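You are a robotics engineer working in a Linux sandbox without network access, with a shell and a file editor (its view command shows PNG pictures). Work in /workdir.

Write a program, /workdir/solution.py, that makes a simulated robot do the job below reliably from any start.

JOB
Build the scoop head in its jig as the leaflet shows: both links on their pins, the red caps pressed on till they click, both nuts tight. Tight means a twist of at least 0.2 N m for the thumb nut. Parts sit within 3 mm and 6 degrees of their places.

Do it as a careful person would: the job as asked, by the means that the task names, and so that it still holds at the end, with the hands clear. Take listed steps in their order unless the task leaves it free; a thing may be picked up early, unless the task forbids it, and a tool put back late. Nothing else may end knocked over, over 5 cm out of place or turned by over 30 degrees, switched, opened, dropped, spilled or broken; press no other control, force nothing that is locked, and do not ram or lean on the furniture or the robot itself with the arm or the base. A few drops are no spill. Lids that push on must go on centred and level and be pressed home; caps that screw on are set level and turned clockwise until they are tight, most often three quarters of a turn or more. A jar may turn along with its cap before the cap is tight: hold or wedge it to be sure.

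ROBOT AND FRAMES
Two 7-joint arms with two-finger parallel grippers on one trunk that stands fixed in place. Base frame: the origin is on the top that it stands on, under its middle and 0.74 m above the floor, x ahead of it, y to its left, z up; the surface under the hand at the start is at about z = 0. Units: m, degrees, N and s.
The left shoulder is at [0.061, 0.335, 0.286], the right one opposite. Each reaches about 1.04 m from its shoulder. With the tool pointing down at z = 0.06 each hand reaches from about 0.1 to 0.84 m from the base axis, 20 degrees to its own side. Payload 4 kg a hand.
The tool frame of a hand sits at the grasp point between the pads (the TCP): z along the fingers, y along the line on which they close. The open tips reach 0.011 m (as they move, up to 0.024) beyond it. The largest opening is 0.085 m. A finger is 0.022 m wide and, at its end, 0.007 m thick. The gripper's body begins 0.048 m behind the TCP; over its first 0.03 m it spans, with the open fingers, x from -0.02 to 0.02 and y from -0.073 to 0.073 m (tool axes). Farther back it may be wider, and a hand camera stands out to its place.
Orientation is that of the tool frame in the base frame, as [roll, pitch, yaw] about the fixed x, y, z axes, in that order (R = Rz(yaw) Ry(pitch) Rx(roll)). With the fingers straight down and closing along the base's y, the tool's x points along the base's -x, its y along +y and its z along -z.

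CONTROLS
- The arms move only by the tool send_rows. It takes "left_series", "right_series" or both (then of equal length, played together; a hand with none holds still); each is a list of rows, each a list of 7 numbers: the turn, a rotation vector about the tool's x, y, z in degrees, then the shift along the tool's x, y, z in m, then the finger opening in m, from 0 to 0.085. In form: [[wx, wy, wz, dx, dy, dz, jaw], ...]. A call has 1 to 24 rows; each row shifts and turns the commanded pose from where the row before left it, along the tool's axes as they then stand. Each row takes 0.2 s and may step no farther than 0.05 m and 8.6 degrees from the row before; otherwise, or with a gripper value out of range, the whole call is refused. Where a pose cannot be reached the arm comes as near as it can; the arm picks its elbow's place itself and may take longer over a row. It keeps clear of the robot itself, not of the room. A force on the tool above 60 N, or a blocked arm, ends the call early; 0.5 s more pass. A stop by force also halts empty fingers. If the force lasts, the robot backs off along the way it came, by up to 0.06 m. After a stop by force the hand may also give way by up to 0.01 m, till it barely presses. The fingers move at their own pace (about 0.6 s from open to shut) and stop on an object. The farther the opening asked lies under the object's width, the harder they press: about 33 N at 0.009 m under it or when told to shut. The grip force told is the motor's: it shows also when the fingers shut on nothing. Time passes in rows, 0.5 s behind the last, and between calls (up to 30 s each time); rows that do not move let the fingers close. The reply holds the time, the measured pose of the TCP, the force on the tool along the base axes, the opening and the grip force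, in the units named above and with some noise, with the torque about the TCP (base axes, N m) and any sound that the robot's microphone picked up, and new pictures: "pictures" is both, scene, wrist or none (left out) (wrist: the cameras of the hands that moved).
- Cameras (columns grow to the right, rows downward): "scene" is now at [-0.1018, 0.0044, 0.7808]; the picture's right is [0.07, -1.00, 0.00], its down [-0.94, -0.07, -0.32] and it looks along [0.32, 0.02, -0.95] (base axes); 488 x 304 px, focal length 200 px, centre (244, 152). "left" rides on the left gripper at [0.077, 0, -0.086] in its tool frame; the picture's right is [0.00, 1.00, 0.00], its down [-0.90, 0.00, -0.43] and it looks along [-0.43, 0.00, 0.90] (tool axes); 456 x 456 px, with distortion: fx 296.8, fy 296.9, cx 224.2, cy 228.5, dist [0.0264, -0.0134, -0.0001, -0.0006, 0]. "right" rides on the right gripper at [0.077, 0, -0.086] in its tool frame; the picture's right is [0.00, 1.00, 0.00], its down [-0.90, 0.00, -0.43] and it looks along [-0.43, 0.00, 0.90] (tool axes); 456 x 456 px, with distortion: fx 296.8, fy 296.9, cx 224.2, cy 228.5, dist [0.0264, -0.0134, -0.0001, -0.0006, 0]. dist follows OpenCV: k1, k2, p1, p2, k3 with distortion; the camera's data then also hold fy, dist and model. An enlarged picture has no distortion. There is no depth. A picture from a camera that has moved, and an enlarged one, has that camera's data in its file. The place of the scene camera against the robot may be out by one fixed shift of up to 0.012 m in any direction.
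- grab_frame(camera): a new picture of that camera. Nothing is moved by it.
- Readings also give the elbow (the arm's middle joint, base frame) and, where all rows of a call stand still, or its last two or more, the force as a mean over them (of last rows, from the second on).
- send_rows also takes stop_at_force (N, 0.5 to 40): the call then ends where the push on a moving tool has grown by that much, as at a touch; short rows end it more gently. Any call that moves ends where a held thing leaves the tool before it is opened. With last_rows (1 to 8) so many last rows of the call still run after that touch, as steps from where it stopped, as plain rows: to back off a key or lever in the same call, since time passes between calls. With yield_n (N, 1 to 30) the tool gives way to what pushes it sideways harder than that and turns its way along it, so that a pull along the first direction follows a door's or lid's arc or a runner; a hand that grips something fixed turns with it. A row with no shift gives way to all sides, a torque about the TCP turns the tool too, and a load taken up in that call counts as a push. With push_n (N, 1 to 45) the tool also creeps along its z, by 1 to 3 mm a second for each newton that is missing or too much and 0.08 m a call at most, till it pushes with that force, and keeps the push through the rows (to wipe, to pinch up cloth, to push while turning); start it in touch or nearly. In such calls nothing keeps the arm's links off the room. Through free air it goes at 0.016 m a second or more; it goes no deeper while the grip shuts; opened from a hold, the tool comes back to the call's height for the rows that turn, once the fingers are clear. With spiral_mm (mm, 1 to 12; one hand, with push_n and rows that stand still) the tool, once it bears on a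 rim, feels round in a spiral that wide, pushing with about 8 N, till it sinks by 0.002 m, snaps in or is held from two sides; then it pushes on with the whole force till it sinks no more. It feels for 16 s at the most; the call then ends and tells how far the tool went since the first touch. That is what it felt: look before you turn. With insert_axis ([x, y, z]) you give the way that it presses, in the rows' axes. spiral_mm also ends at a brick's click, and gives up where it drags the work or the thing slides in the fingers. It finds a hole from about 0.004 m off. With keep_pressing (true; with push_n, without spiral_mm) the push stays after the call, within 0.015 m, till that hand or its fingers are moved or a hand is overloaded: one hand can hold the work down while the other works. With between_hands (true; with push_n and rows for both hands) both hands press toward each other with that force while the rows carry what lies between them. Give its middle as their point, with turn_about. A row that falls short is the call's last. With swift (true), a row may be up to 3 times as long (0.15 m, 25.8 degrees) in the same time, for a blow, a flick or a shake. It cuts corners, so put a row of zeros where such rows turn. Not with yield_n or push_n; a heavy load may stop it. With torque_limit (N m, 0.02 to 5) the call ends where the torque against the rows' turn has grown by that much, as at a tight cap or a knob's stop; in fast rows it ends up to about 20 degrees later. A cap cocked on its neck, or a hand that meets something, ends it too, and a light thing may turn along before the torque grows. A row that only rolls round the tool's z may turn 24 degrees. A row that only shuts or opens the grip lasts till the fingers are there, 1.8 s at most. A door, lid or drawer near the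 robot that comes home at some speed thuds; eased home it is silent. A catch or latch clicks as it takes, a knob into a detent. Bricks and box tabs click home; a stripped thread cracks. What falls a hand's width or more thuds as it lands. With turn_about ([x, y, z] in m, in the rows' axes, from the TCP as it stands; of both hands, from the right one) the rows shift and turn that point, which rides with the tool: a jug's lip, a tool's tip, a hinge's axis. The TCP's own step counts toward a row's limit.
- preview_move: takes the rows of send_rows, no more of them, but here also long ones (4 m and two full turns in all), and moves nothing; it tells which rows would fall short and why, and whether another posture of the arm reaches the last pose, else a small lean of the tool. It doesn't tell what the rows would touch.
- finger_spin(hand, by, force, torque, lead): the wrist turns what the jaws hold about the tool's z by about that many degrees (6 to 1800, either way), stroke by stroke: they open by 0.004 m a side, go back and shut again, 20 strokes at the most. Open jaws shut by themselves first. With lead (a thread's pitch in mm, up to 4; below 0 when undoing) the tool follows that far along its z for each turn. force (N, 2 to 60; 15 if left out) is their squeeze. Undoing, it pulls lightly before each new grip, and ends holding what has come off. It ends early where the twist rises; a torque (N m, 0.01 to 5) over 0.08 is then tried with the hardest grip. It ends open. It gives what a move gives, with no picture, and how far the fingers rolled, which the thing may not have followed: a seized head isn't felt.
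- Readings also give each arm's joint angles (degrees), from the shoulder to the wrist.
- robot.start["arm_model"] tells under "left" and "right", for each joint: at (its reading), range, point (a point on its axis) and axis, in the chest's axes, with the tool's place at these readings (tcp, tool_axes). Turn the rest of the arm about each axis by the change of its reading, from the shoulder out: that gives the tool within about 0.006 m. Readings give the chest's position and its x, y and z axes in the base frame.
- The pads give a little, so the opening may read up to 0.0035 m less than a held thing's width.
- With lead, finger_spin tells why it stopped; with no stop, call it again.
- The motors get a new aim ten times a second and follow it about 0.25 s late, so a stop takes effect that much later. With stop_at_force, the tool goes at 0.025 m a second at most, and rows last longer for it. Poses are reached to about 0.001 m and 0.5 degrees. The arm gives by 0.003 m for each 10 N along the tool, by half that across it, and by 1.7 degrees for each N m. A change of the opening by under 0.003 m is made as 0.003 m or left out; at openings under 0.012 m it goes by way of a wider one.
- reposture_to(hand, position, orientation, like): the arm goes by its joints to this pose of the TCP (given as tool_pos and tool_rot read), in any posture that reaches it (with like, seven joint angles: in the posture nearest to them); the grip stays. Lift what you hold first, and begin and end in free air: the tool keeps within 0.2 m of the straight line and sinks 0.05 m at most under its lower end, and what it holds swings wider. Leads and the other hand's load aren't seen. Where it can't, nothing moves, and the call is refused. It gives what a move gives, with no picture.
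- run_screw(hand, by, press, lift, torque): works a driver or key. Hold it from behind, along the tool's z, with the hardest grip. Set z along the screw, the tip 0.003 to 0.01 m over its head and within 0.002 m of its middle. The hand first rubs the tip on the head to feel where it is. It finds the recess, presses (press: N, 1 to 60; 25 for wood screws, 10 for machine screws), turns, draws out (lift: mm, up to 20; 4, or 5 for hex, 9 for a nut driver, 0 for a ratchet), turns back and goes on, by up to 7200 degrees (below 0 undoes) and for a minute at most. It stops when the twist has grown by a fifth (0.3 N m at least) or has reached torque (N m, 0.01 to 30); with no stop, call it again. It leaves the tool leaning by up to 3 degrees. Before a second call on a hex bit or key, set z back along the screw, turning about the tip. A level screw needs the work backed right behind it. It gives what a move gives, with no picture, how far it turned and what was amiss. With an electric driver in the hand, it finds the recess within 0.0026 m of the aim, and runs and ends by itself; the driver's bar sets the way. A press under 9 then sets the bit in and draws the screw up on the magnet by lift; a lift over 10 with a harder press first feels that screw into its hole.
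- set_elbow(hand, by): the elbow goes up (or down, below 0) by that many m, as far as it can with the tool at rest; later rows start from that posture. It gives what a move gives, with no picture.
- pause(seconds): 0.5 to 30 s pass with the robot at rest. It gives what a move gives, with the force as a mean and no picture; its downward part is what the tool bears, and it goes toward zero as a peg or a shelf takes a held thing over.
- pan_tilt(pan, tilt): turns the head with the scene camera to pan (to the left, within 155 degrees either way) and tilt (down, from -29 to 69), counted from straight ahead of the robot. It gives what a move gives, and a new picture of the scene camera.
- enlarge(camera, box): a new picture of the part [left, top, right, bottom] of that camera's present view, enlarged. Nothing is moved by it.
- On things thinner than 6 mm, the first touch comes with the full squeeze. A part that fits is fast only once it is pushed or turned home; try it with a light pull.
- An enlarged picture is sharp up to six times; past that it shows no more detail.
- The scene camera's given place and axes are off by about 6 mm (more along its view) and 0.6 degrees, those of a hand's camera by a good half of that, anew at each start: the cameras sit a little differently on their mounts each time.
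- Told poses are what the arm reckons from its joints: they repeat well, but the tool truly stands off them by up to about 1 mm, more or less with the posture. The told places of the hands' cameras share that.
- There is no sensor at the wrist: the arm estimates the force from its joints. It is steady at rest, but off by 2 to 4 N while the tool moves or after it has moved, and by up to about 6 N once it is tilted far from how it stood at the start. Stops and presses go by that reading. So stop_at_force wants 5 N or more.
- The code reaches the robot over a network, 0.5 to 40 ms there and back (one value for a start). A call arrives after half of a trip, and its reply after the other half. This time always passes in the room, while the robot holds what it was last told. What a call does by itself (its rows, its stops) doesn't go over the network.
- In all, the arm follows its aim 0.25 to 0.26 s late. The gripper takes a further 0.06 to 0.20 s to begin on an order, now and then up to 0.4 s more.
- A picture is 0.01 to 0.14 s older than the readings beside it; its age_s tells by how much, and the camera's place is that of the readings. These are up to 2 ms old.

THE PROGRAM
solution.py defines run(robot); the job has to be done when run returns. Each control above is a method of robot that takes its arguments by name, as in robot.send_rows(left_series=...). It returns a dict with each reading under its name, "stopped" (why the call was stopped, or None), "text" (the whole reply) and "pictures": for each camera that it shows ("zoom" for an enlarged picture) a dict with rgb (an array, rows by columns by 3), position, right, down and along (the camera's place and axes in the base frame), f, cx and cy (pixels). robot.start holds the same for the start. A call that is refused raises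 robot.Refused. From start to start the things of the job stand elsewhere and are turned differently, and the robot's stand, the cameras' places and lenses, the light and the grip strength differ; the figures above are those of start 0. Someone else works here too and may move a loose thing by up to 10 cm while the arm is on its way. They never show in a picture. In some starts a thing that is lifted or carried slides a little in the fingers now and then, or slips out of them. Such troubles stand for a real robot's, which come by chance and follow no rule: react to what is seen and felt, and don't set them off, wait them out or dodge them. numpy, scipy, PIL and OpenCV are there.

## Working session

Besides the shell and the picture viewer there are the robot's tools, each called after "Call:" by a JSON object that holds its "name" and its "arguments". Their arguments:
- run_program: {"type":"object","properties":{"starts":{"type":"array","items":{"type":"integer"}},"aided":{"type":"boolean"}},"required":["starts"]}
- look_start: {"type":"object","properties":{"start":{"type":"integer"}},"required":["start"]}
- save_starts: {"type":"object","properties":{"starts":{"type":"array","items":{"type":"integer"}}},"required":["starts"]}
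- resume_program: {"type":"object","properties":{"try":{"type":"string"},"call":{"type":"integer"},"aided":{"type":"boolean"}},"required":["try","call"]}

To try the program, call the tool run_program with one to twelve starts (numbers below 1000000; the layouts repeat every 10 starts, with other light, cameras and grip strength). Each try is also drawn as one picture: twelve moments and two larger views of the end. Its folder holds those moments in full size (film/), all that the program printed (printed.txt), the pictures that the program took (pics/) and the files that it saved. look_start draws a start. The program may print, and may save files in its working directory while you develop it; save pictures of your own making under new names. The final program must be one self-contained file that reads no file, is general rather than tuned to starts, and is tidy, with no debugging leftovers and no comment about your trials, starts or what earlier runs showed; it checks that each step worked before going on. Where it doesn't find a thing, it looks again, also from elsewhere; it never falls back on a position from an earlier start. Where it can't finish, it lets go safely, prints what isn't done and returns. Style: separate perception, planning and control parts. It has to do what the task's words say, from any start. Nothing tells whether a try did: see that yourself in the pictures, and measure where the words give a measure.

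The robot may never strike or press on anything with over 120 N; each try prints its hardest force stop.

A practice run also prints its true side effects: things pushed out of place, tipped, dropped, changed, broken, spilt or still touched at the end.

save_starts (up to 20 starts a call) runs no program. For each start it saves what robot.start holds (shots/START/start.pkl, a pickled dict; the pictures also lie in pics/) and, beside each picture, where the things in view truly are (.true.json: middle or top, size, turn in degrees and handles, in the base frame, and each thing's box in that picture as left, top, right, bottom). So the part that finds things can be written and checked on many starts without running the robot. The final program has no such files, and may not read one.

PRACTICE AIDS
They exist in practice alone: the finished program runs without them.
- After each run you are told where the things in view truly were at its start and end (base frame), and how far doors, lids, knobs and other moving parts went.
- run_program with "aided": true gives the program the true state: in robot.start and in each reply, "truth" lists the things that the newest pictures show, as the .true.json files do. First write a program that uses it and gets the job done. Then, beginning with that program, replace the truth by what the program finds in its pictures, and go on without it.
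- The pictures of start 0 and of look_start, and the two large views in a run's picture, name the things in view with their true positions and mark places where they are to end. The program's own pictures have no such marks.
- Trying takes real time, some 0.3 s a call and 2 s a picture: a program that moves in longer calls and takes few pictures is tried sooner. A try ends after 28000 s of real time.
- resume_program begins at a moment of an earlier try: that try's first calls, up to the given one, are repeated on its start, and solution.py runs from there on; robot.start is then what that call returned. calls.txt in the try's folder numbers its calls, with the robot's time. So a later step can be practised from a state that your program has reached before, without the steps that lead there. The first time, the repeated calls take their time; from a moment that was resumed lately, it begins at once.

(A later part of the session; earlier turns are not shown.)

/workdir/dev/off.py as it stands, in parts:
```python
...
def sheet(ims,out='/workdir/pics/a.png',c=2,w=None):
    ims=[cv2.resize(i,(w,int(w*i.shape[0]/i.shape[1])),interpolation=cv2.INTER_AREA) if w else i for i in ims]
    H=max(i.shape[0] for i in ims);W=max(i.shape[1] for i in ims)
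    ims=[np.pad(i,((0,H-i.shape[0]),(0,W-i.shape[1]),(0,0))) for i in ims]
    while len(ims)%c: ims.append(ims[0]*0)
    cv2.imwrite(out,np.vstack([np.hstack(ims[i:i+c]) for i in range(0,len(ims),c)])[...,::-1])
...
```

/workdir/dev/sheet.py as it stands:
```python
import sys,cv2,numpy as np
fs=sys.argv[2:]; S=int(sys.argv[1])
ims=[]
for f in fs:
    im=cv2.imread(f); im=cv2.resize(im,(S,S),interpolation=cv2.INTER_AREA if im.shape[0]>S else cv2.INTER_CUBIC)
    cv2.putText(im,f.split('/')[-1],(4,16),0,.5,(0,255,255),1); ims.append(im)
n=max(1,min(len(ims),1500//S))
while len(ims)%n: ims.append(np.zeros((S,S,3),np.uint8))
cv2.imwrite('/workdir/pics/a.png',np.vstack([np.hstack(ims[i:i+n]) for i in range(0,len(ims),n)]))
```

Call:
{"name": "run_program", "arguments": {"starts": [140,141,142,143,144,145,146,147,148,149]}}

```text
start 140: the program ran to its end; ended at 1199 s after 730 calls; force stops 0; side effects: none; picture: runs/056_start140/film.png
truly, at the start (base frame, m): scoop jaw middle [0.278, 0.311, 0.029], turned -98.0 degrees; bush middle [0.201, 0.362, 0.01], turned 47.0 degrees; scoop jaw middle [0.003, -0.108, 0.029], turned -117.0 degrees; link middle [0.212, -0.262, 0.019], turned -94.0 degrees; slider middle [0.367, 0.056, 0.009], turned -160.0 degrees; cover plate middle [0.258, -0.123, 0.004], turned -117.0 degrees; pin cap middle [0.336, 0.169, 0.007], turned -156.0 degrees; thumb nut middle [0.394, 0.396, 0.009], turned -18.0 degrees; pin cap middle [0.236, -0.092, 0.015], turned 13.0 degrees; thumb nut middle [0.413, -0.381, 0.009], turned -111.0 degrees; scoop leaflet middle [0.559, 0.092, 0.133], turned -94.0 degrees; parts board middle [0.181, 0.483, 0.009], turned -70.0 degrees
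truly, at the end (base frame, m): scoop jaw middle [0.203, 0.033, 0.051], turned 0.0 degrees; bush middle [0.227, 0.2, 0.061], turned -104.0 degrees; link middle [0.203, 0.087, 0.066], turned -110.0 degrees; scoop jaw middle [0.25, 0.033, 0.051], turned 0.0 degrees; link middle [0.251, 0.087, 0.066], turned -70.0 degrees; cover plate middle [0.227, 0.141, 0.075], turned 0.0 degrees; thumb nut middle [0.227, 0.2, 0.088], turned -146.0 degrees; pin cap middle [0.191, 0.054, 0.078], turned 28.0 degrees; thumb nut middle [0.227, 0.15, 0.088], turned -177.0 degrees; safety goggles middle [0.592, -0.365, 0.037], turned -105.0 degrees; parts board middle [0.181, 0.483, 0.009], turned -70.0 degrees; scoop leaflet middle [0.559, 0.092, 0.133], turned -94.0 degrees; parts board middle [0.269, -0.265, 0.009], turned -94.0 degrees
The scoop head is built.

start 141: the program ran to its end; ended at 1476 s after 1022 calls; force stops 0; side effects: none; picture: runs/056_start141/film.png
truly, at the start (base frame, m): scoop jaw middle [0.166, 0.031, 0.029], turned -156.0 degrees; link middle [0.278, 0.171, 0.019], turned -93.0 degrees; scoop jaw middle [0.372, -0.411, 0.029], turned -93.0 degrees; bush middle [0.337, -0.637, 0.018], turned -8.0 degrees; link middle [0.215, -0.586, 0.019], turned -91.0 degrees; slider middle [0.343, 0.007, 0.009], turned -2.0 degrees; cover plate middle [0.187, -0.446, 0.004], turned -65.0 degrees; thumb nut middle [0.291, 0.048, 0.009], turned 79.0 degrees; pin cap middle [0.139, -0.594, 0.007], turned 149.0 degrees; thumb nut middle [0.131, -0.522, 0.009], turned -133.0 degrees; scoop leaflet middle [0.554, -0.211, 0.133], turned -93.0 degrees; parts board middle [0.272, -0.587, 0.009], turned -91.0 degrees; insulating tape middle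 [0.622, 0.245, 0.01], turned -90.0 degrees; parts board middle [0.335, 0.168, 0.009], turned -93.0 degrees
truly, at the end (base frame, m): scoop jaw middle [0.204, -0.267, 0.051], turned 1.0 degrees; link middle [0.251, -0.214, 0.066], turned 110.0 degrees; scoop jaw middle [0.25, -0.267, 0.051], turned 0.0 degrees; link middle [0.203, -0.214, 0.066], turned -110.0 degrees; slider middle [0.226, -0.13, 0.061], turned 1.0 degrees; cover plate middle [0.227, -0.159, 0.075], turned 0.0 degrees; pin cap middle [0.263, -0.246, 0.078], turned -21.0 degrees; thumb nut middle [0.227, -0.15, 0.088], turned 29.0 degrees; pin cap middle [0.191, -0.247, 0.078], turned -157.0 degrees; thumb nut middle [0.227, -0.1, 0.088], turned -62.0 degrees; parts board middle [0.272, -0.587, 0.009], turned -91.0 degrees; scoop leaflet middle [0.554, -0.211, 0.133], turned -93.0 degrees; parts board middle [0.335, 0.168, 0.009], turned -93.0 degrees; safety goggles middle [0.592, -0.665, 0.037], turned -105.0 degrees
back bush: the bush is not where it seemed to be
slider: the slider slipped out
right cap: the cap met something on its way down
cover: the cover shifted in the fingers
front nut: the nut slipped out
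The scoop head is built.

start 142: the program ran to its end; ended at 1209 s after 758 calls; force stops 0; side effects: none; picture: runs/056_start142/film.png
truly, at the start (base frame, m): scoop jaw middle [0.369, 0.064, 0.029], turned -102.0 degrees; bush middle [0.281, 0.421, 0.01], turned 164.0 degrees; link middle [0.45, 0.474, 0.019], turned -113.0 degrees; scoop jaw middle [0.278, -0.036, 0.029], turned -78.0 degrees; slider middle [0.201, 0.324, 0.009], turned -14.0 degrees; cover plate middle [0.11, -0.079, 0.004], turned -166.0 degrees; pin cap middle [0.483, 0.167, 0.007], turned -125.0 degrees; thumb nut middle [0.466, 0.231, 0.009], turned -167.0 degrees; thumb nut middle [0.269, -0.209, 0.009], turned 109.0 degrees; scoop leaflet middle [0.514, -0.047, 0.133], turned -131.0 degrees; parts board middle [0.502, 0.452, 0.009], turned -113.0 degrees
truly, at the end (base frame, m): scoop jaw middle [0.169, 0.09, 0.051], turned -42.0 degrees; bush middle [0.302, 0.193, 0.061], turned 124.0 degrees; link middle [0.239, 0.096, 0.066], turned -114.0 degrees; scoop jaw middle [0.202, 0.058, 0.051], turned -42.0 degrees; link middle [0.204, 0.129, 0.066], turned 26.0 degrees; slider middle [0.281, 0.172, 0.061], turned -45.0 degrees; cover plate middle [0.261, 0.151, 0.075], turned -45.0 degrees; pin cap middle [0.225, 0.064, 0.078], turned -109.0 degrees; thumb nut middle [0.267, 0.158, 0.088], turned 16.0 degrees; pin cap middle [0.173, 0.114, 0.078], turned -150.0 degrees; thumb nut middle [0.302, 0.193, 0.088], turned 108.0 degrees; parts board middle [-0.138, -0.096, 0.009], turned -138.0 degrees; scoop leaflet middle [0.514, -0.047, 0.133], turned -131.0 degrees
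The scoop head is built.

start 143: the program ran to its end; ended at 1510 s after 977 calls; force stops 0; side effects: none; picture: runs/056_start143/film.png
truly, at the start (base frame, m): scoop jaw middle [0.269, -0.201, 0.029], turned 71.0 degrees; link middle [0.069, -0.224, 0.019], turned 4.0 degrees; scoop jaw middle [0.571, -0.206, 0.029], turned 73.0 degrees; bush middle [0.913, -0.175, 0.01], turned 119.0 degrees; slider middle [0.053, 0.182, 0.009], turned -110.0 degrees; cover plate middle [0.554, 0.072, 0.004], turned -82.0 degrees; pin cap middle [0.749, 0.018, 0.007], turned -41.0 degrees; thumb nut middle [0.662, 0.051, 0.009], turned 161.0 degrees; scoop leaflet middle [0.436, 0.238, 0.133], turned -1.0 degrees; parts board middle [0.797, -0.102, 0.009], turned 3.0 degrees
truly, at the end (base frame, m): scoop jaw middle [0.467, -0.095, 0.051], turned 91.0 degrees; link middle [0.413, -0.049, 0.066], turned 21.0 degrees; scoop jaw middle [0.467, -0.049, 0.051], turned 90.0 degrees; link middle [0.414, -0.097, 0.066], turned 160.0 degrees; slider middle [0.33, -0.074, 0.061], turned 90.0 degrees; cover plate middle [0.359, -0.073, 0.075], turned 90.0 degrees; pin cap middle [0.446, -0.037, 0.078], turned -58.0 degrees; thumb nut middle [0.35, -0.073, 0.088], turned -84.0 degrees; pin cap middle [0.447, -0.109, 0.078], turned 18.0 degrees; thumb nut middle [0.3, -0.073, 0.088], turned 116.0 degrees; scoop leaflet middle [0.436, 0.238, 0.133], turned -1.0 degrees; parts board middle [0.066, -0.167, 0.009], turned 4.0 degrees
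right link: the right hand found no place from which to see the link
right link: the right hand found no place from which to see the link
right link: the right hand found no place from which to see the link
cover: the left arm fell short on its way
The scoop head is built.

start 144: the program ran to its end; ended at 1401 s after 954 calls; force stops 0; side effects: none; picture: runs/056_start144/film.png
truly, at the start (base frame, m): scoop jaw middle [0.112, 0.07, 0.029], turned -9.0 degrees; bush middle [0.36, 0.099, 0.01], turned -44.0 degrees; link middle [0.186, 0.291, 0.019], turned -85.0 degrees; scoop jaw middle [0.246, -0.319, 0.029], turned 84.0 degrees; slider middle [0.201, 0.169, 0.009], turned -100.0 degrees; cover plate middle [0.351, -0.182, 0.004], turned 10.0 degrees; pin cap middle [0.305, 0.088, 0.007], turned -5.0 degrees; thumb nut middle [0.312, 0.267, 0.017], turned 102.0 degrees; scoop leaflet middle [0.526, 0.019, 0.133], turned -82.0 degrees; parts board middle [0.243, 0.297, 0.009], turned -85.0 degrees; insulating tape middle [0.622, 0.345, 0.01], turned -90.0 degrees
truly, at the end (base frame, m): scoop jaw middle [0.205, -0.167, 0.051], turned 3.0 degrees; bush middle [0.227, -0.05, 0.061], turned -90.0 degrees; link middle [0.203, -0.114, 0.066], turned 71.0 degrees; scoop jaw middle [0.252, -0.167, 0.051], turned 2.0 degrees; link middle [0.251, -0.113, 0.066], turned -69.0 degrees; slider middle [0.226, -0.03, 0.061], turned 0.0 degrees; cover plate middle [0.227, -0.059, 0.075], turned 0.0 degrees; pin cap middle [0.264, -0.146, 0.078], turned -35.0 degrees; thumb nut middle [0.227, -0.05, 0.088], turned -40.0 degrees; thumb nut middle [0.227, 0.0, 0.088], turned 46.0 degrees; scoop leaflet middle [0.526, 0.019, 0.133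], turned -82.0 degrees; parts board middle [0.243, 0.297, 0.009], turned -85.0 degrees
left jaw: the left jaw slipped out
left jaw: the left jaw is not where it seemed to be
right jaw: the right jaw slipped out
left link: the link slipped out
The scoop head is built.

start 145: the program ran to its end; ended at 1424 s after 906 calls; force stops 0; side effects: none; picture: runs/056_start145/film.png
truly, at the start (base frame, m): scoop jaw middle [0.126, 0.122, 0.029], turned -114.0 degrees; link middle [0.309, 0.21, 0.019], turned -110.0 degrees; scoop jaw middle [0.067, -0.501, 0.029], turned -55.0 degrees; link middle [0.215, -0.624, 0.019], turned -84.0 degrees; slider middle [0.324, 0.009, 0.009], turned -36.0 degrees; cover plate middle [0.257, -0.409, 0.004], turned -107.0 degrees; thumb nut middle [0.391, 0.142, 0.017], turned 73.0 degrees; pin cap middle [0.35, -0.335, 0.007], turned -122.0 degrees; scoop leaflet middle [0.528, -0.14, 0.133], turned -98.0 degrees; insulating tape middle [0.622, 0.245, 0.01], turned -90.0 degrees; parts board middle [0.362, 0.19, 0.009], turned -110.0 degrees; parts board middle [0.272, -0.617, 0.009], turned -84.0 degrees; safety goggles middle [0.592, -0.665, 0.037], turned -105.0 degrees
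truly, at the end (base frame, m): scoop jaw middle [0.204, -0.267, 0.051], turned 0.0 degrees; link middle [0.251, -0.214, 0.066], turned -70.0 degrees; scoop jaw middle [0.25, -0.267, 0.051], turned 0.0 degrees; link middle [0.204, -0.214, 0.066], turned -111.0 degrees; slider middle [0.228, -0.13, 0.061], turned 0.0 degrees; cover plate middle [0.226, -0.159, 0.075], turned 0.0 degrees; pin cap middle [0.191, -0.247, 0.078], turned 49.0 degrees; thumb nut middle [0.227, -0.15, 0.088], turned 2.0 degrees; pin cap middle [0.263, -0.247, 0.078], turned -123.0 degrees; thumb nut middle [0.227, -0.1, 0.088], turned -105.0 degrees; parts board middle [0.362, 0.19, 0.009], turned -110.0 degrees; scoop leaflet middle [0.528, -0.14, 0.133], turned -98.0 degrees; insulating tape middle [0.622, 0.245, 0.01], turned -90.0 degrees; roller middle [0.338, 0.685, 0.021], turned -90.0 degrees; roller middle [0.384, 0.685, 0.021], turned -90.0 degrees; roller middle [0.292, 0.685, 0.021], turned -90.0 degrees
left jaw: the left hand found no place from which to see the left jaw
left jaw: the left hand found no place from which to see the left jaw
left jaw: the left hand found no place from which to see the left jaw
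The scoop head is built.

start 146: the program ran to its end; ended at 1074 s after 741 calls; force stops 0; side effects: none; picture: runs/056_start146/film.png
truly, at the start (base frame, m): scoop jaw middle [0.193, -0.293, 0.029], turned -15.0 degrees; link middle [0.09, 0.097, 0.019], turned -42.0 degrees; scoop jaw middle [0.337, -0.377, 0.029], turned 138.0 degrees; bush middle [0.439, -0.309, 0.01], turned -180.0 degrees; link middle [0.52, -0.532, 0.019], turned -75.0 degrees; slider middle [0.096, -0.098, 0.009], turned -3.0 degrees; cover plate middle [0.481, -0.352, 0.004], turned -41.0 degrees; thumb nut middle [0.174, 0.031, 0.009], turned -98.0 degrees; pin cap middle [0.665, -0.251, 0.007], turned -30.0 degrees; thumb nut middle [0.503, -0.342, 0.017], turned 32.0 degrees; scoop leaflet middle [0.553, -0.012, 0.133], turned -34.0 degrees; parts board middle [0.575, -0.517, 0.009], turned -75.0 degrees
truly, at the end (base frame, m): scoop jaw middle [0.334, -0.257, 0.051], turned 46.0 degrees; link middle [0.294, -0.219, 0.066], turned -64.0 degrees; scoop jaw middle [0.366, -0.223, 0.051], turned 46.0 degrees; bush middle [0.232, -0.123, 0.061], turned 135.0 degrees; link middle [0.328, -0.185, 0.066], turned -24.0 degrees; slider middle [0.252, -0.143, 0.061], turned 45.0 degrees; cover plate middle [0.273, -0.164, 0.075], turned 45.0 degrees; pin cap middle [0.36, -0.2, 0.078], turned -106.0 degrees; thumb nut middle [0.267, -0.158, 0.088], turned -160.0 degrees; pin cap middle [0.31, -0.251, 0.078], turned -4.0 degrees; thumb nut middle [0.231, -0.122, 0.088], turned -67.0 degrees; insulating tape middle [0.267, 0.401, 0.01], turned -45.0 degrees; parts board middle [0.128, 0.139, 0.009], turned -42.0 degrees; scoop leaflet middle [0.553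, -0.012, 0.133], turned -34.0 degrees
cover: the cover slipped out
The scoop head is built.

start 147: the program ran to its end; ended at 1301 s after 860 calls; force stops 0; side effects: none; picture: runs/056_start147/film.png
truly, at the start (base frame, m): scoop jaw middle [0.332, 0.041, 0.029], turned -120.0 degrees; bush middle [0.412, 0.033, 0.01], turned 109.0 degrees; link middle [0.197, 0.209, 0.019], turned -76.0 degrees; scoop jaw middle [0.093, -0.572, 0.029], turned 12.0 degrees; link middle [0.19, -0.58, 0.019], turned -90.0 degrees; slider middle [0.149, 0.033, 0.009], turned -60.0 degrees; cover plate middle [0.367, -0.319, 0.004], turned -175.0 degrees; thumb nut middle [0.062, 0.182, 0.009], turned -118.0 degrees; pin cap middle [0.458, -0.492, 0.007], turned -134.0 degrees; thumb nut middle [0.302, -0.74, 0.009], turned -120.0 degrees; scoop leaflet middle [0.539, -0.148, 0.133], turned -90.0 degrees; parts board middle [0.247, -0.58, 0.009], turned -90.0 degrees; safety goggles middle [0.592, -0.665, 0.037], turned -105.0 degrees
truly, at the end (base frame, m): scoop jaw middle [0.205, -0.267, 0.051], turned 2.0 degrees; bush middle [0.227, -0.15, 0.061], turned 84.0 degrees; link middle [0.252, -0.213, 0.066], turned -69.0 degrees; scoop jaw middle [0.251, -0.267, 0.051], turned 1.0 degrees; link middle [0.204, -0.214, 0.066], turned -110.0 degrees; slider middle [0.227, -0.13, 0.061], turned 0.0 degrees; cover plate middle [0.227, -0.158, 0.075], turned 0.0 degrees; pin cap middle [0.264, -0.246, 0.078], turned -108.0 degrees; thumb nut middle [0.227, -0.1, 0.088], turned 174.0 degrees; pin cap middle [0.191, -0.247, 0.078], turned -105.0 degrees; thumb nut middle [0.227, -0.15, 0.088], turned -51.0 degrees; scoop leaflet middle [0.539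, -0.148, 0.133], turned -90.0 degrees; tape measure middle [0.68, 0.58, 0.033], turned -65.0 degrees; parts board middle [0.252, 0.223, 0.009], turned -76.0 degrees; insulating tape middle [0.622, 0.245, 0.01], turned -90.0 degrees; roller cradle middle [0.315, 0.685, 0.012], turned -90.0 degrees
The scoop head is built.

start 148: the program ran to its end; ended at 1644 s after 1174 calls; force stops 0; side effects: none; picture: runs/056_start148/film.png
truly, at the start (base frame, m): scoop jaw middle [0.04, -0.129, 0.029], turned 23.0 degrees; link middle [0.275, 0.292, 0.019], turned -62.0 degrees; scoop jaw middle [0.191, -0.275, 0.029], turned -100.0 degrees; bush middle [0.336, -0.301, 0.01], turned -4.0 degrees; slider middle [0.338, 0.115, 0.009], turned 80.0 degrees; cover plate middle [0.22, -0.358, 0.004], turned -87.0 degrees; thumb nut middle [0.13, 0.16, 0.009], turned -119.0 degrees; pin cap middle [0.325, -0.369, 0.007], turned -42.0 degrees; thumb nut middle [0.407, -0.204, 0.009], turned -8.0 degrees; scoop leaflet middle [0.549, -0.17, 0.133], turned -90.0 degrees; safety goggles middle [0.592, -0.565, 0.037], turned -105.0 degrees; insulating tape middle [0.622, 0.345, 0.01], turned -90.0 degrees
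truly, at the end (base frame, m): scoop jaw middle [0.205, -0.167, 0.051], turned 1.0 degrees; link middle [0.251, -0.114, 0.066], turned -69.0 degrees; scoop jaw middle [0.251, -0.167, 0.051], turned 0.0 degrees; link middle [0.204, -0.114, 0.066], turned 70.0 degrees; slider middle [0.226, -0.03, 0.061], turned 0.0 degrees; cover plate middle [0.228, -0.06, 0.075], turned 0.0 degrees; pin cap middle [0.263, -0.146, 0.078], turned 84.0 degrees; thumb nut middle [0.227, -0.05, 0.088], turned 176.0 degrees; pin cap middle [0.192, -0.147, 0.078], turned 19.0 degrees; thumb nut middle [0.227, 0.0, 0.088], turned -153.0 degrees; scoop leaflet middle [0.549, -0.17, 0.133], turned -90.0 degrees; parts board middle [0.325, 0.319, 0.009], turned -62.0 degrees; insulating tape middle [0.622, 0.345, 0.01], turned -90.0 degrees
left jaw: the left jaw slipped out
right link: the link does not lie as it did
right link: the link does not lie as it did
cover: the cover shifted in the fingers
cover: the cover shifted in the fingers
cover: no way was found to take the cover
cover: no way was found to take the cover
cover: the cover shifted in the fingers
cover: the cover slipped out
The scoop head is built.

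start 149: the program ran to its end; ended at 1166 s after 773 calls; force stops 0; side effects: none; picture: runs/056_start149/film.png
truly, at the start (base frame, m): scoop jaw middle [0.37, 0.183, 0.029], turned 21.0 degrees; scoop jaw middle [0.112, 0.115, 0.029], turned -170.0 degrees; link middle [0.176, -0.302, 0.019], turned -86.0 degrees; slider middle [0.436, 0.428, 0.009], turned -35.0 degrees; cover plate middle [0.33, -0.065, 0.004], turned -82.0 degrees; pin cap middle [0.325, 0.335, 0.007], turned 81.0 degrees; thumb nut middle [0.226, 0.35, 0.009], turned -146.0 degrees; pin cap middle [0.435, -0.212, 0.007], turned -172.0 degrees; thumb nut middle [0.309, -0.346, 0.017], turned -69.0 degrees; scoop leaflet middle [0.565, 0.1, 0.133], turned -84.0 degrees; parts board middle [0.234, 0.502, 0.009], turned -79.0 degrees; insulating tape middle [0.622, 0.545, 0.01], turned -90.0 degrees
truly, at the end (base frame, m): scoop jaw middle [0.204, 0.033, 0.051], turned 0.0 degrees; link middle [0.203, 0.087, 0.066], turned -110.0 degrees; scoop jaw middle [0.251, 0.033, 0.051], turned 1.0 degrees; link middle [0.252, 0.087, 0.066], turned -69.0 degrees; slider middle [0.227, 0.171, 0.061], turned 1.0 degrees; cover plate middle [0.228, 0.141, 0.075], turned 0.0 degrees; pin cap middle [0.191, 0.053, 0.078], turned 20.0 degrees; thumb nut middle [0.227, 0.2, 0.088], turned 158.0 degrees; pin cap middle [0.264, 0.054, 0.078], turned -157.0 degrees; thumb nut middle [0.227, 0.15, 0.088], turned -33.0 degrees; scoop leaflet middle [0.565, 0.1, 0.133], turned -84.0 degrees; parts board middle [0.234, 0.502, 0.009], turned -79.0 degrees
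right link: the link slipped out
The scoop head is built.
```

```bash
cd /workdir; cp -r src dev/src_056; cp solution.py dev/solution_056.py; ls runs/056_start143 runs/056_start143/film; head -5 runs/056_start143/calls.txt; grep -il "leant" runs/056_*/*.txt; for s in 140 141 142 143 144 145 146 147 148 149; do echo $s $(grep -c -i "snap" runs/056_start$s/calls.txt) $(grep -c -i "lean" runs/056_start$s/calls.txt); done; cat runs/056_start143/printed.txt | cut -c1-300 | tail -20
```

```text
runs/056_start143:
calls.txt
film
film.png
pics
printed.txt
solution.py

runs/056_start143/film:
00_0s.png
01_46s.png
02_92s.png
03_147s.png
04_232s.png
05_359s.png
06_495s.png
07_644s.png
08_792s.png
09_988s.png
10_1230s.png
11_1510s.png
1 0.0 s enlarge
2 0.1 s enlarge
3 0.1 s enlarge
4 0.1 s enlarge
5 0.1 s enlarge
140 0 0
141 0 0
142 0 0
143 0 0
144 0 0
145 0 0
146 0 0
147 0 0
148 0 0
149 0 0
right link: the right hand found no place from which to see the link
right link: the right hand found no place from which to see the link
right link: the right hand found no place from which to see the link
cover: the left arm fell short on its way
The scoop head is built.
```

View /workdir/runs/056_start140/film.png

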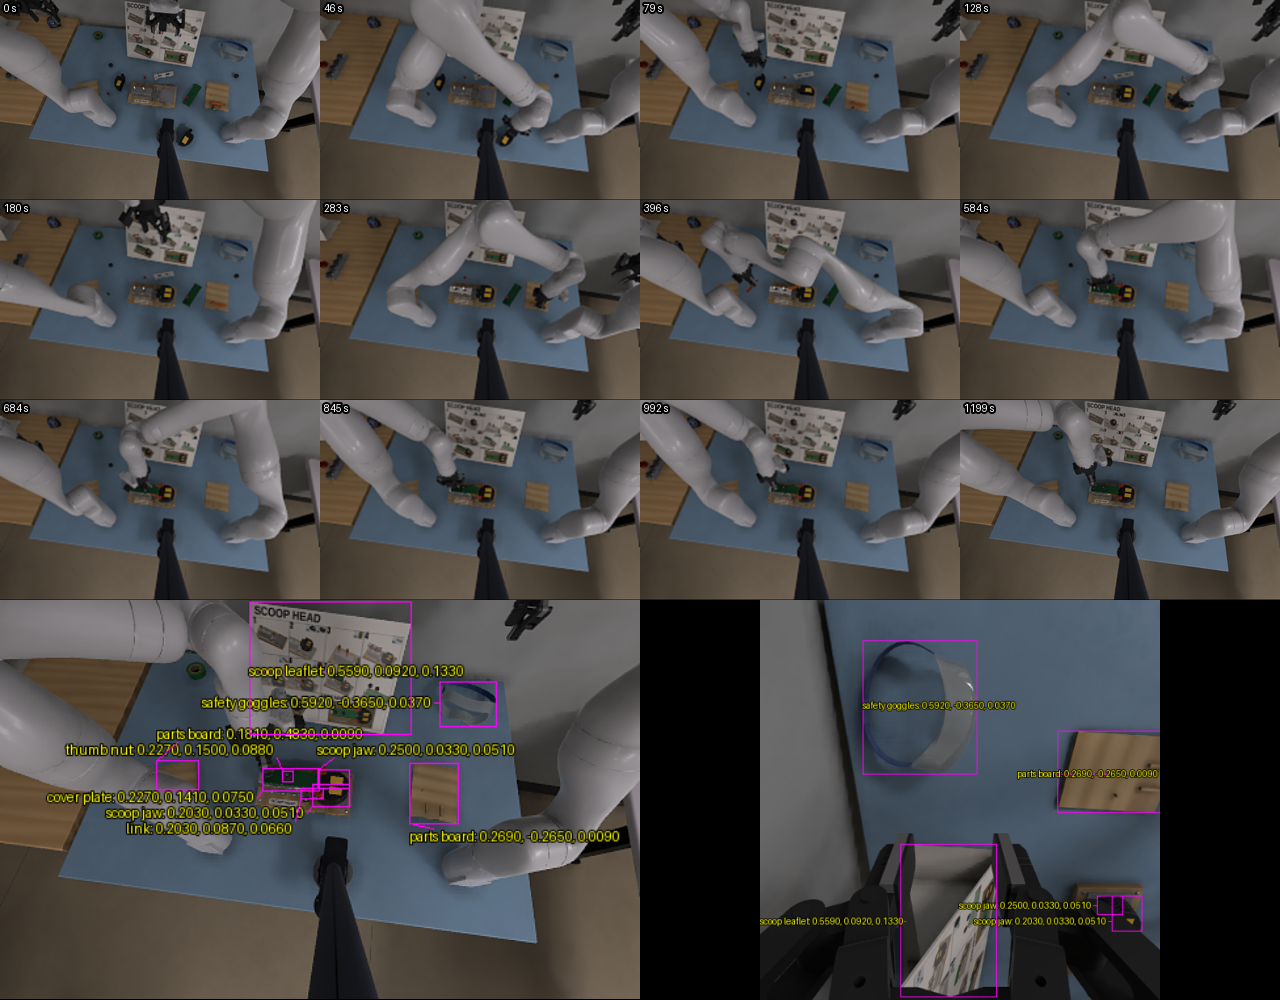

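```bash
cd /workdir; ls runs/056_start140/pics | tail -8; ls runs/056_start144/pics | tail -8; python3 dev/sheet.py 400 $(ls runs/056_start140/pics/*.png | tail -3) $(ls runs/056_start144/pics/*.png | tail -3); grep -n "" runs/056_start143/calls.txt | awk '{print $2,$4}' | sed -n 1,1p; awk '{print $1,$2,$4}' runs/056_start143/calls.txt | grep -v enlarge | grep -n "reposture\|set_elbow" | tr '\n' ';' | cut -c1-2500
```

```text
782_zoom.json
782_zoom.png
785_zoom.json
785_zoom.png
788_zoom.json
788_zoom.png
791_zoom.json
791_zoom.png
870_zoom.json
870_zoom.png
875_zoom.json
875_zoom.png
884_zoom.json
884_zoom.png
885_zoom.json
885_zoom.png
0.0 enlarge
1:17 3.4 set_elbow;7:25 17.2 set_elbow;10:29 23.9 set_elbow;14:34 32.1 set_elbow;43:72 72.2 set_elbow;46:75 77.3 set_elbow;61:93 98.2 set_elbow;98:139 152.9 set_elbow;100:141 156.2 set_elbow;188:249 284.4 set_elbow;190:251 290.3 set_elbow;191:252 299.6 reposture_to;203:267 316.7 set_elbow;205:269 319.6 set_elbow;207:271 322.3 set_elbow;218:285 335.8 set_elbow;220:287 337.9 set_elbow;278:366 410.1 set_elbow;282:371 417.9 set_elbow;312:409 460.0 set_elbow;313:410 462.0 reposture_to;455:581 673.2 set_elbow;457:583 679.0 set_elbow;458:584 688.2 reposture_to;469:598 705.0 set_elbow;472:601 710.4 set_elbow;474:603 713.8 set_elbow;481:614 726.5 set_elbow;483:616 730.6 set_elbow;813:964 1499.0 set_elbow;
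```

View /workdir/pics/a.png

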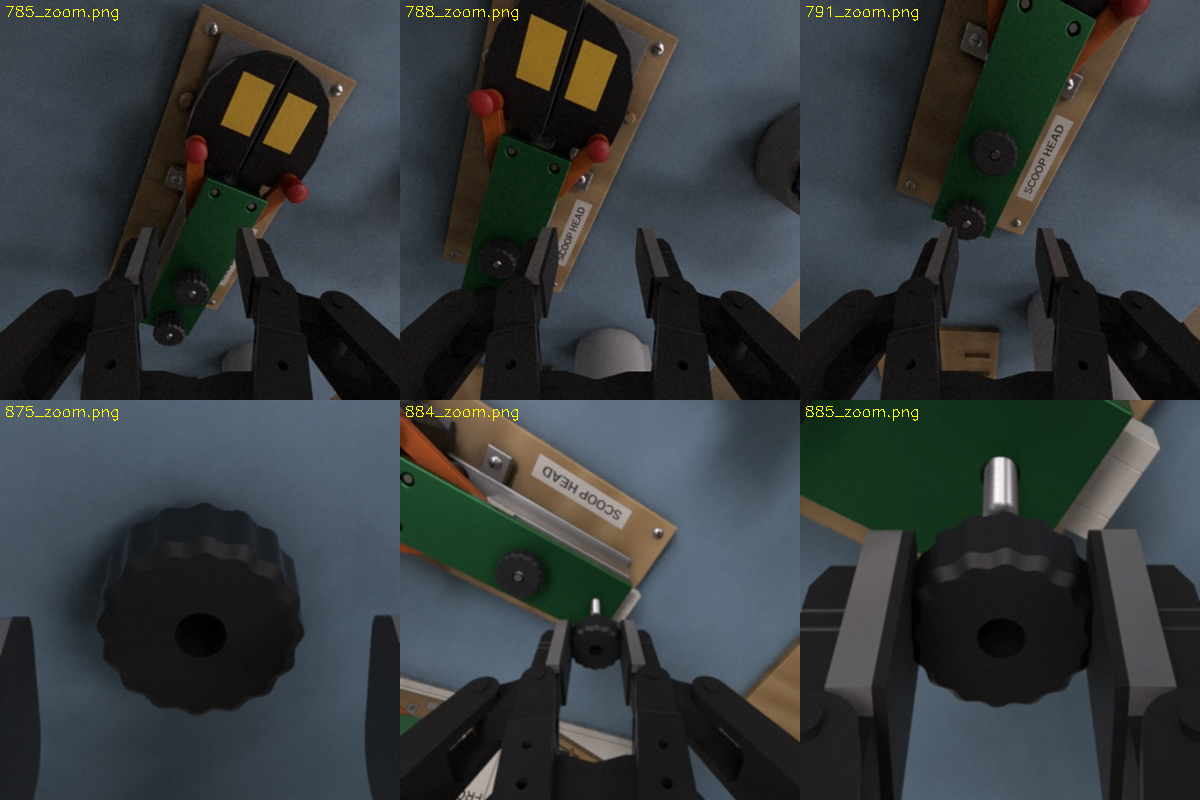

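```bash
cd /workdir; python3 dev/sheet.py 400 $(ls runs/056_start144/pics/*.png | sort -V | tail -3) $(ls runs/056_start143/pics/*.png | sort -V | tail -3); sed -n '572,622p' runs/056_start143/calls.txt | tr '\n' ';'; echo; cat $(ls runs/056_start143/pics/*.json | sort -V | tail -1) | head -c 600
```

```text
572 661.9 s send_rows;573 663.4 s send_rows;574 665.2 s send_rows;575 666.3 s pause;576 666.3 s enlarge;577 668.5 s send_rows;578 669.6 s send_rows;579 670.8 s send_rows;580 671.7 s send_rows;581 673.2 s set_elbow;582 674.2 s send_rows;583 679.0 s set_elbow;584 688.2 s reposture_to;585 689.2 s pause;586 689.3 s enlarge;587 690.9 s send_rows;588 692.0 s send_rows;589 693.1 s send_rows;590 694.2 s send_rows;591 695.2 s pause;592 695.2 s enlarge;593 697.7 s send_rows;594 698.8 s pause;595 698.8 s enlarge;596 701.3 s send_rows;597 703.4 s send_rows;598 705.0 s set_elbow;599 707.1 s send_rows;600 709.0 s send_rows;601 710.4 s set_elbow;602 712.3 s send_rows;603 713.8 s set_elbow;604 714.8 s pause;605 714.8 s enlarge;606 714.9 s enlarge;607 715.7 s send_rows;608 716.7 s pause;609 716.7 s enlarge;610 716.9 s enlarge;611 720.7 s send_rows;612 723.0 s send_rows;613 725.5 s send_rows;614 726.5 s set_elbow;615 729.0 s send_rows;616 730.6 s set_elbow;617 731.6 s pause;618 731.7 s enlarge;619 731.7 s enlarge;620 736.5 s send_rows;621 738.8 s send_rows;622 739.8 s pause;
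{"position": [0.338, -0.1136, 0.2436], "right": [-0.9893, 0.1463, 0.0003], "down": [0.1321, 0.8919, 0.4324], "along": [0.063, 0.4279, -0.9017], "f": 300.0, "cx": 223.8, "cy": 228.3, "age_s": 0.024}
```

View /workdir/pics/a.png

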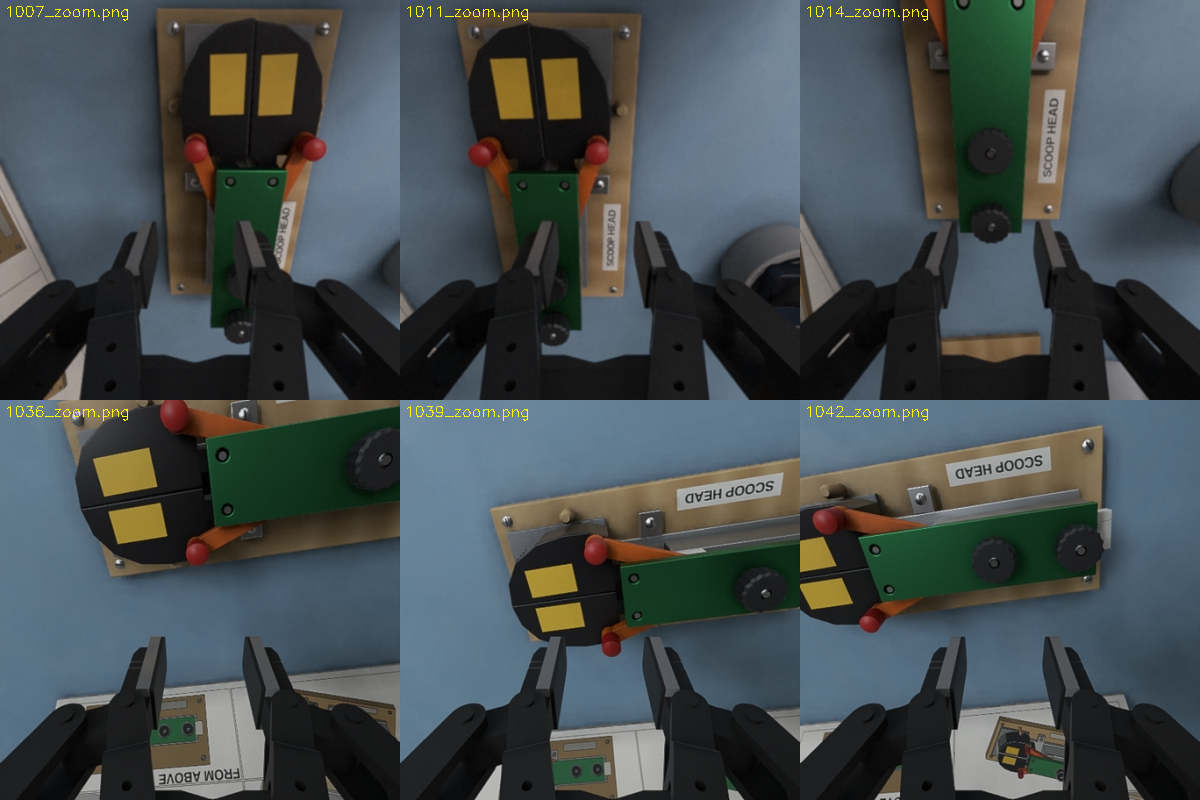

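```bash
cd /workdir; cat > solution.py <<'EOF'
def run(robot):
    print(robot.start["text"])
    print(robot.set_elbow(hand="left", by=0.3)["text"])
EOF
```

```text
(no output)
```

Call:
{"name": "resume_program", "arguments": {"try": "056_start143", "call": 582}}

```text
start 143: the program ran to its end; ended at 679 s after 1 calls; force stops 0; side effects: none; picture: runs/057_start143/film.png
truly, at the start (base frame, m): scoop jaw middle [0.269, -0.201, 0.029], turned 71.0 degrees; link middle [0.069, -0.224, 0.019], turned 4.0 degrees; scoop jaw middle [0.571, -0.206, 0.029], turned 73.0 degrees; bush middle [0.913, -0.175, 0.01], turned 119.0 degrees; slider middle [0.053, 0.182, 0.009], turned -110.0 degrees; cover plate middle [0.554, 0.072, 0.004], turned -82.0 degrees; pin cap middle [0.749, 0.018, 0.007], turned -41.0 degrees; thumb nut middle [0.662, 0.051, 0.009], turned 161.0 degrees; scoop leaflet middle [0.436, 0.238, 0.133], turned -1.0 degrees; parts board middle [0.797, -0.102, 0.009], turned 3.0 degrees
truly, at the end (base frame, m): scoop jaw middle [0.467, -0.095, 0.051], turned 91.0 degrees; scoop jaw middle [0.467, -0.049, 0.051], turned 90.0 degrees; cover plate middle [0.359, -0.073, 0.075], turned 90.0 degrees; pin cap middle [0.447, -0.109, 0.078], turned 18.0 degrees; thumb nut middle [0.662, 0.051, 0.009], turned 161.0 degrees; scoop leaflet middle [0.436, 0.238, 0.133], turned -1.0 degrees; parts board middle [0.066, -0.167, 0.009], turned 4.0 degrees
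time: 674.2
left_tool_pos: [0.2793, -0.01, 0.1461]
left_tool_rot: [179.7, -35.0, -29.6]
left_force: [1.8, 0.6, -0.1]
left_torque: [0.09, 0.2, -0.22]
left_width: 0.0851
left_gripper_force: 0.1
left_joint angles: [120.0, 26.1, 59.6, 139.0, 36.2, -2.0, -75.7]
left_elbow: [-0.0279, 0.161, 0.6611]
right_tool_pos: [0.5105, -0.4937, 0.3307]
right_tool_rot: [-179.7, -0.1, 69.8]
right_force: [-0.2, 1.4, 0.2]
right_torque: [-0.13, 0.04, -0.09]
right_width: 0.0524
right_gripper_force: 0.0
right_joint angles: [-14.6, 23.5, 8.9, 72.4, -3.6, 84.7, 93.0]
right_elbow: [0.2219, -0.3781, 0.671]
left joints allow a turn about the tool's z of: [300.0, -210.0]
chest position: [-0.0001, -0.0001, 0.2858]
chest axes: [[1.0, 0.0, 0.0], [0.0, 1.0, 0.0], [0.0, 0.0, 1.0]]
head pan, tilt: [-28.3, 66.8]
time: 679.0
left_tool_pos: [0.279, -0.0099, 0.1458]
left_tool_rot: [180.0, -35.0, -29.9]
left_force: [1.8, -0.6, 0.0]
left_torque: [0.24, 0.1, -0.09]
left_width: 0.0851
left_gripper_force: 0.0
left_joint angles: [109.8, 21.5, 44.1, 138.8, -76.7, -7.7, 36.9]
left_elbow: [0.0131, 0.178, 0.6761]
left hand out of reach, approached as far as the arm can: row 1
right_tool_pos: [0.5105, -0.4936, 0.3307]
right_tool_rot: [-179.8, -0.1, 69.8]
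right_force: [-0.1, 1.5, 0.3]
right_torque: [-0.13, 0.04, -0.09]
right_width: 0.0524
right_gripper_force: 0.2
right_joint angles: [-14.6, 23.4, 8.9, 72.5, -3.6, 84.6, 93.0]
right_elbow: [0.2212, -0.3781, 0.6719]
chest position: [-0.0001, -0.0001, 0.2858]
chest axes: [[1.0, 0.0, 0.0], [0.0, 1.0, 0.0], [0.0, 0.0, 1.0]]
head pan, tilt: [-28.3, 66.8]
```

```bash
cd /workdir; cp dev/solution_056.py solution.py; cmp solution.py runs/056_start143/solution.py && echo restored
```

```text
restored
```

```bash
cd /workdir; python3 - <<'EOF'
import glob,re,os
calls=[l.split() for l in open('runs/056_start143/calls.txt')]
en=[(int(c[0]),c[1]) for c in calls if c[3]=='enlarge']
pics=sorted(glob.glob('runs/056_start143/pics/*.png'),key=lambda f:int(os.path.basename(f).split('_')[0]))
print(len(en),len(pics))
sel=[(e,p) for e,p in zip(en,pics[len(pics)-len(en):]) if 560<=e[0]<=612]
print(sel)
os.system('python3 dev/sheet.py 300 '+' '.join(p for _,p in sel))
EOF
grep -n "def seen_in_place" -A22 src/70_job.py; grep -n "def persist" -A22 src/70_job.py
```

```text
155 158
[((570, '655.9'), 'runs/056_start143/pics/621_zoom.png'), ((576, '666.3'), 'runs/056_start143/pics/627_zoom.png'), ((586, '689.3'), 'runs/056_start143/pics/638_zoom.png'), ((592, '695.2'), 'runs/056_start143/pics/644_zoom.png'), ((595, '698.8'), 'runs/056_start143/pics/647_zoom.png'), ((605, '714.8'), 'runs/056_start143/pics/658_zoom.png'), ((606, '714.9'), 'runs/056_start143/pics/659_zoom.png'), ((609, '716.7'), 'runs/056_start143/pics/662_zoom.png'), ((610, '716.9'), 'runs/056_start143/pics/663_zoom.png')]
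563:    def seen_in_place(self, hand, step):
564-        scene, attitude = self.scene, hand.tool
565-        part = scene.fitted[step.name]
566-        for side in (0, 50, -50):
567-            with suppress(Trouble):
568-                view = self.look(hand, Thing(part.shape, scene.jig.pose @ part.pose), turn(2, side) @ attitude, 170)
569-                scene.measure_jig([view])
570-                scene.measure_linkage([view])
571-                seat = step.seat(scene.fitted)
572-                fit = scene.measure_fitted([view], part, part.pose, firmness(1, 1, 1, 0.3, 0.3, 1))
573-                if fit.support > 0.55 and apart(fit.pose, seat) < 2.5 and abs(fit.pose[2, 3] - seat[2, 3]) < 2:
574-                    return True
575-        return False
576-
577-    def check(self, step):
578-        """Makes sure that a part is home, after a push if need be. If it is not, it counts as loose again."""
579-        scene, (hand, pose) = self.scene, self.holds[step.name]
580-        if (step.shape is not CAP or self.rig.heard_click()) and self.seen_in_place(hand, step):
581-            return
582-        self.go_over(hand, pose)
583-        height = self.press(hand, step, 30 if step.shape is CAP else 12)
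584-        hand.rise(gently=8)
585-        fast = step.shape is NUT or step.shape is CAP and self.rig.heard_click()
624:    def persist(self, step):
625-        """Tries a step until it has worked."""
626-        for attempt in range(14):
627-            try:
628-                self.margin = WIDE_MARGIN if attempt < 5 else NARROW_MARGIN
629-                return self.do(step)
630-            except Trouble as trouble:
631-                print(f"{step.name}: {trouble}")
632-                self.recover()
633-                if attempt % 3 == 2:
634-                    self.stand_back()
635-        raise GiveUp(f"the {step.name} could not be put in")
636-
637-    def report(self, steps):
638-        """Looks once more at the caps and the cover, which keep all other parts in."""
639-        hand, _ = self.holds[steps[-1].name]
640-        unseen = [step.name for step in steps if step.shape in (CAP, COVER) and not self.seen_in_place(hand, step)]
641-        print(f"All parts went in, but these do not show now: {', '.join(unseen)}." if unseen
642-              else "The scoop head is built.")
643-
644-    def run(self):
645-        steps, done = leaflet_steps(), 0
646-        try:
```

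View /workdir/pics/a.png

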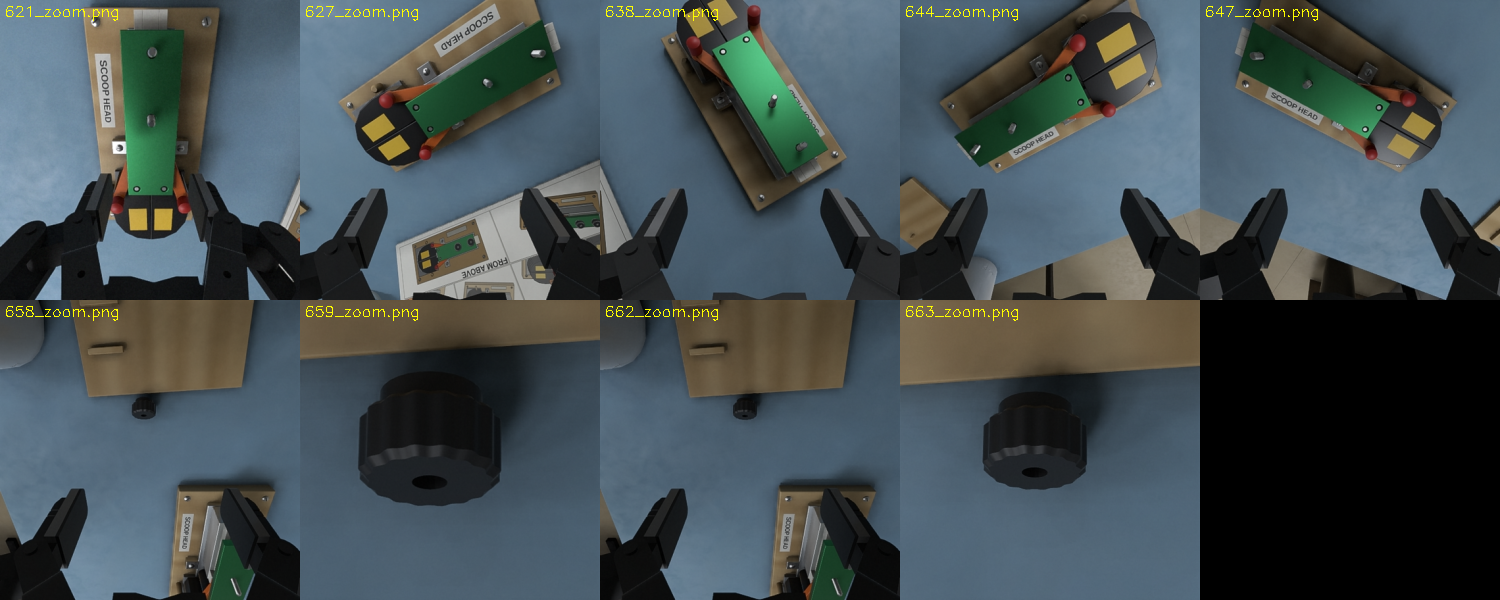

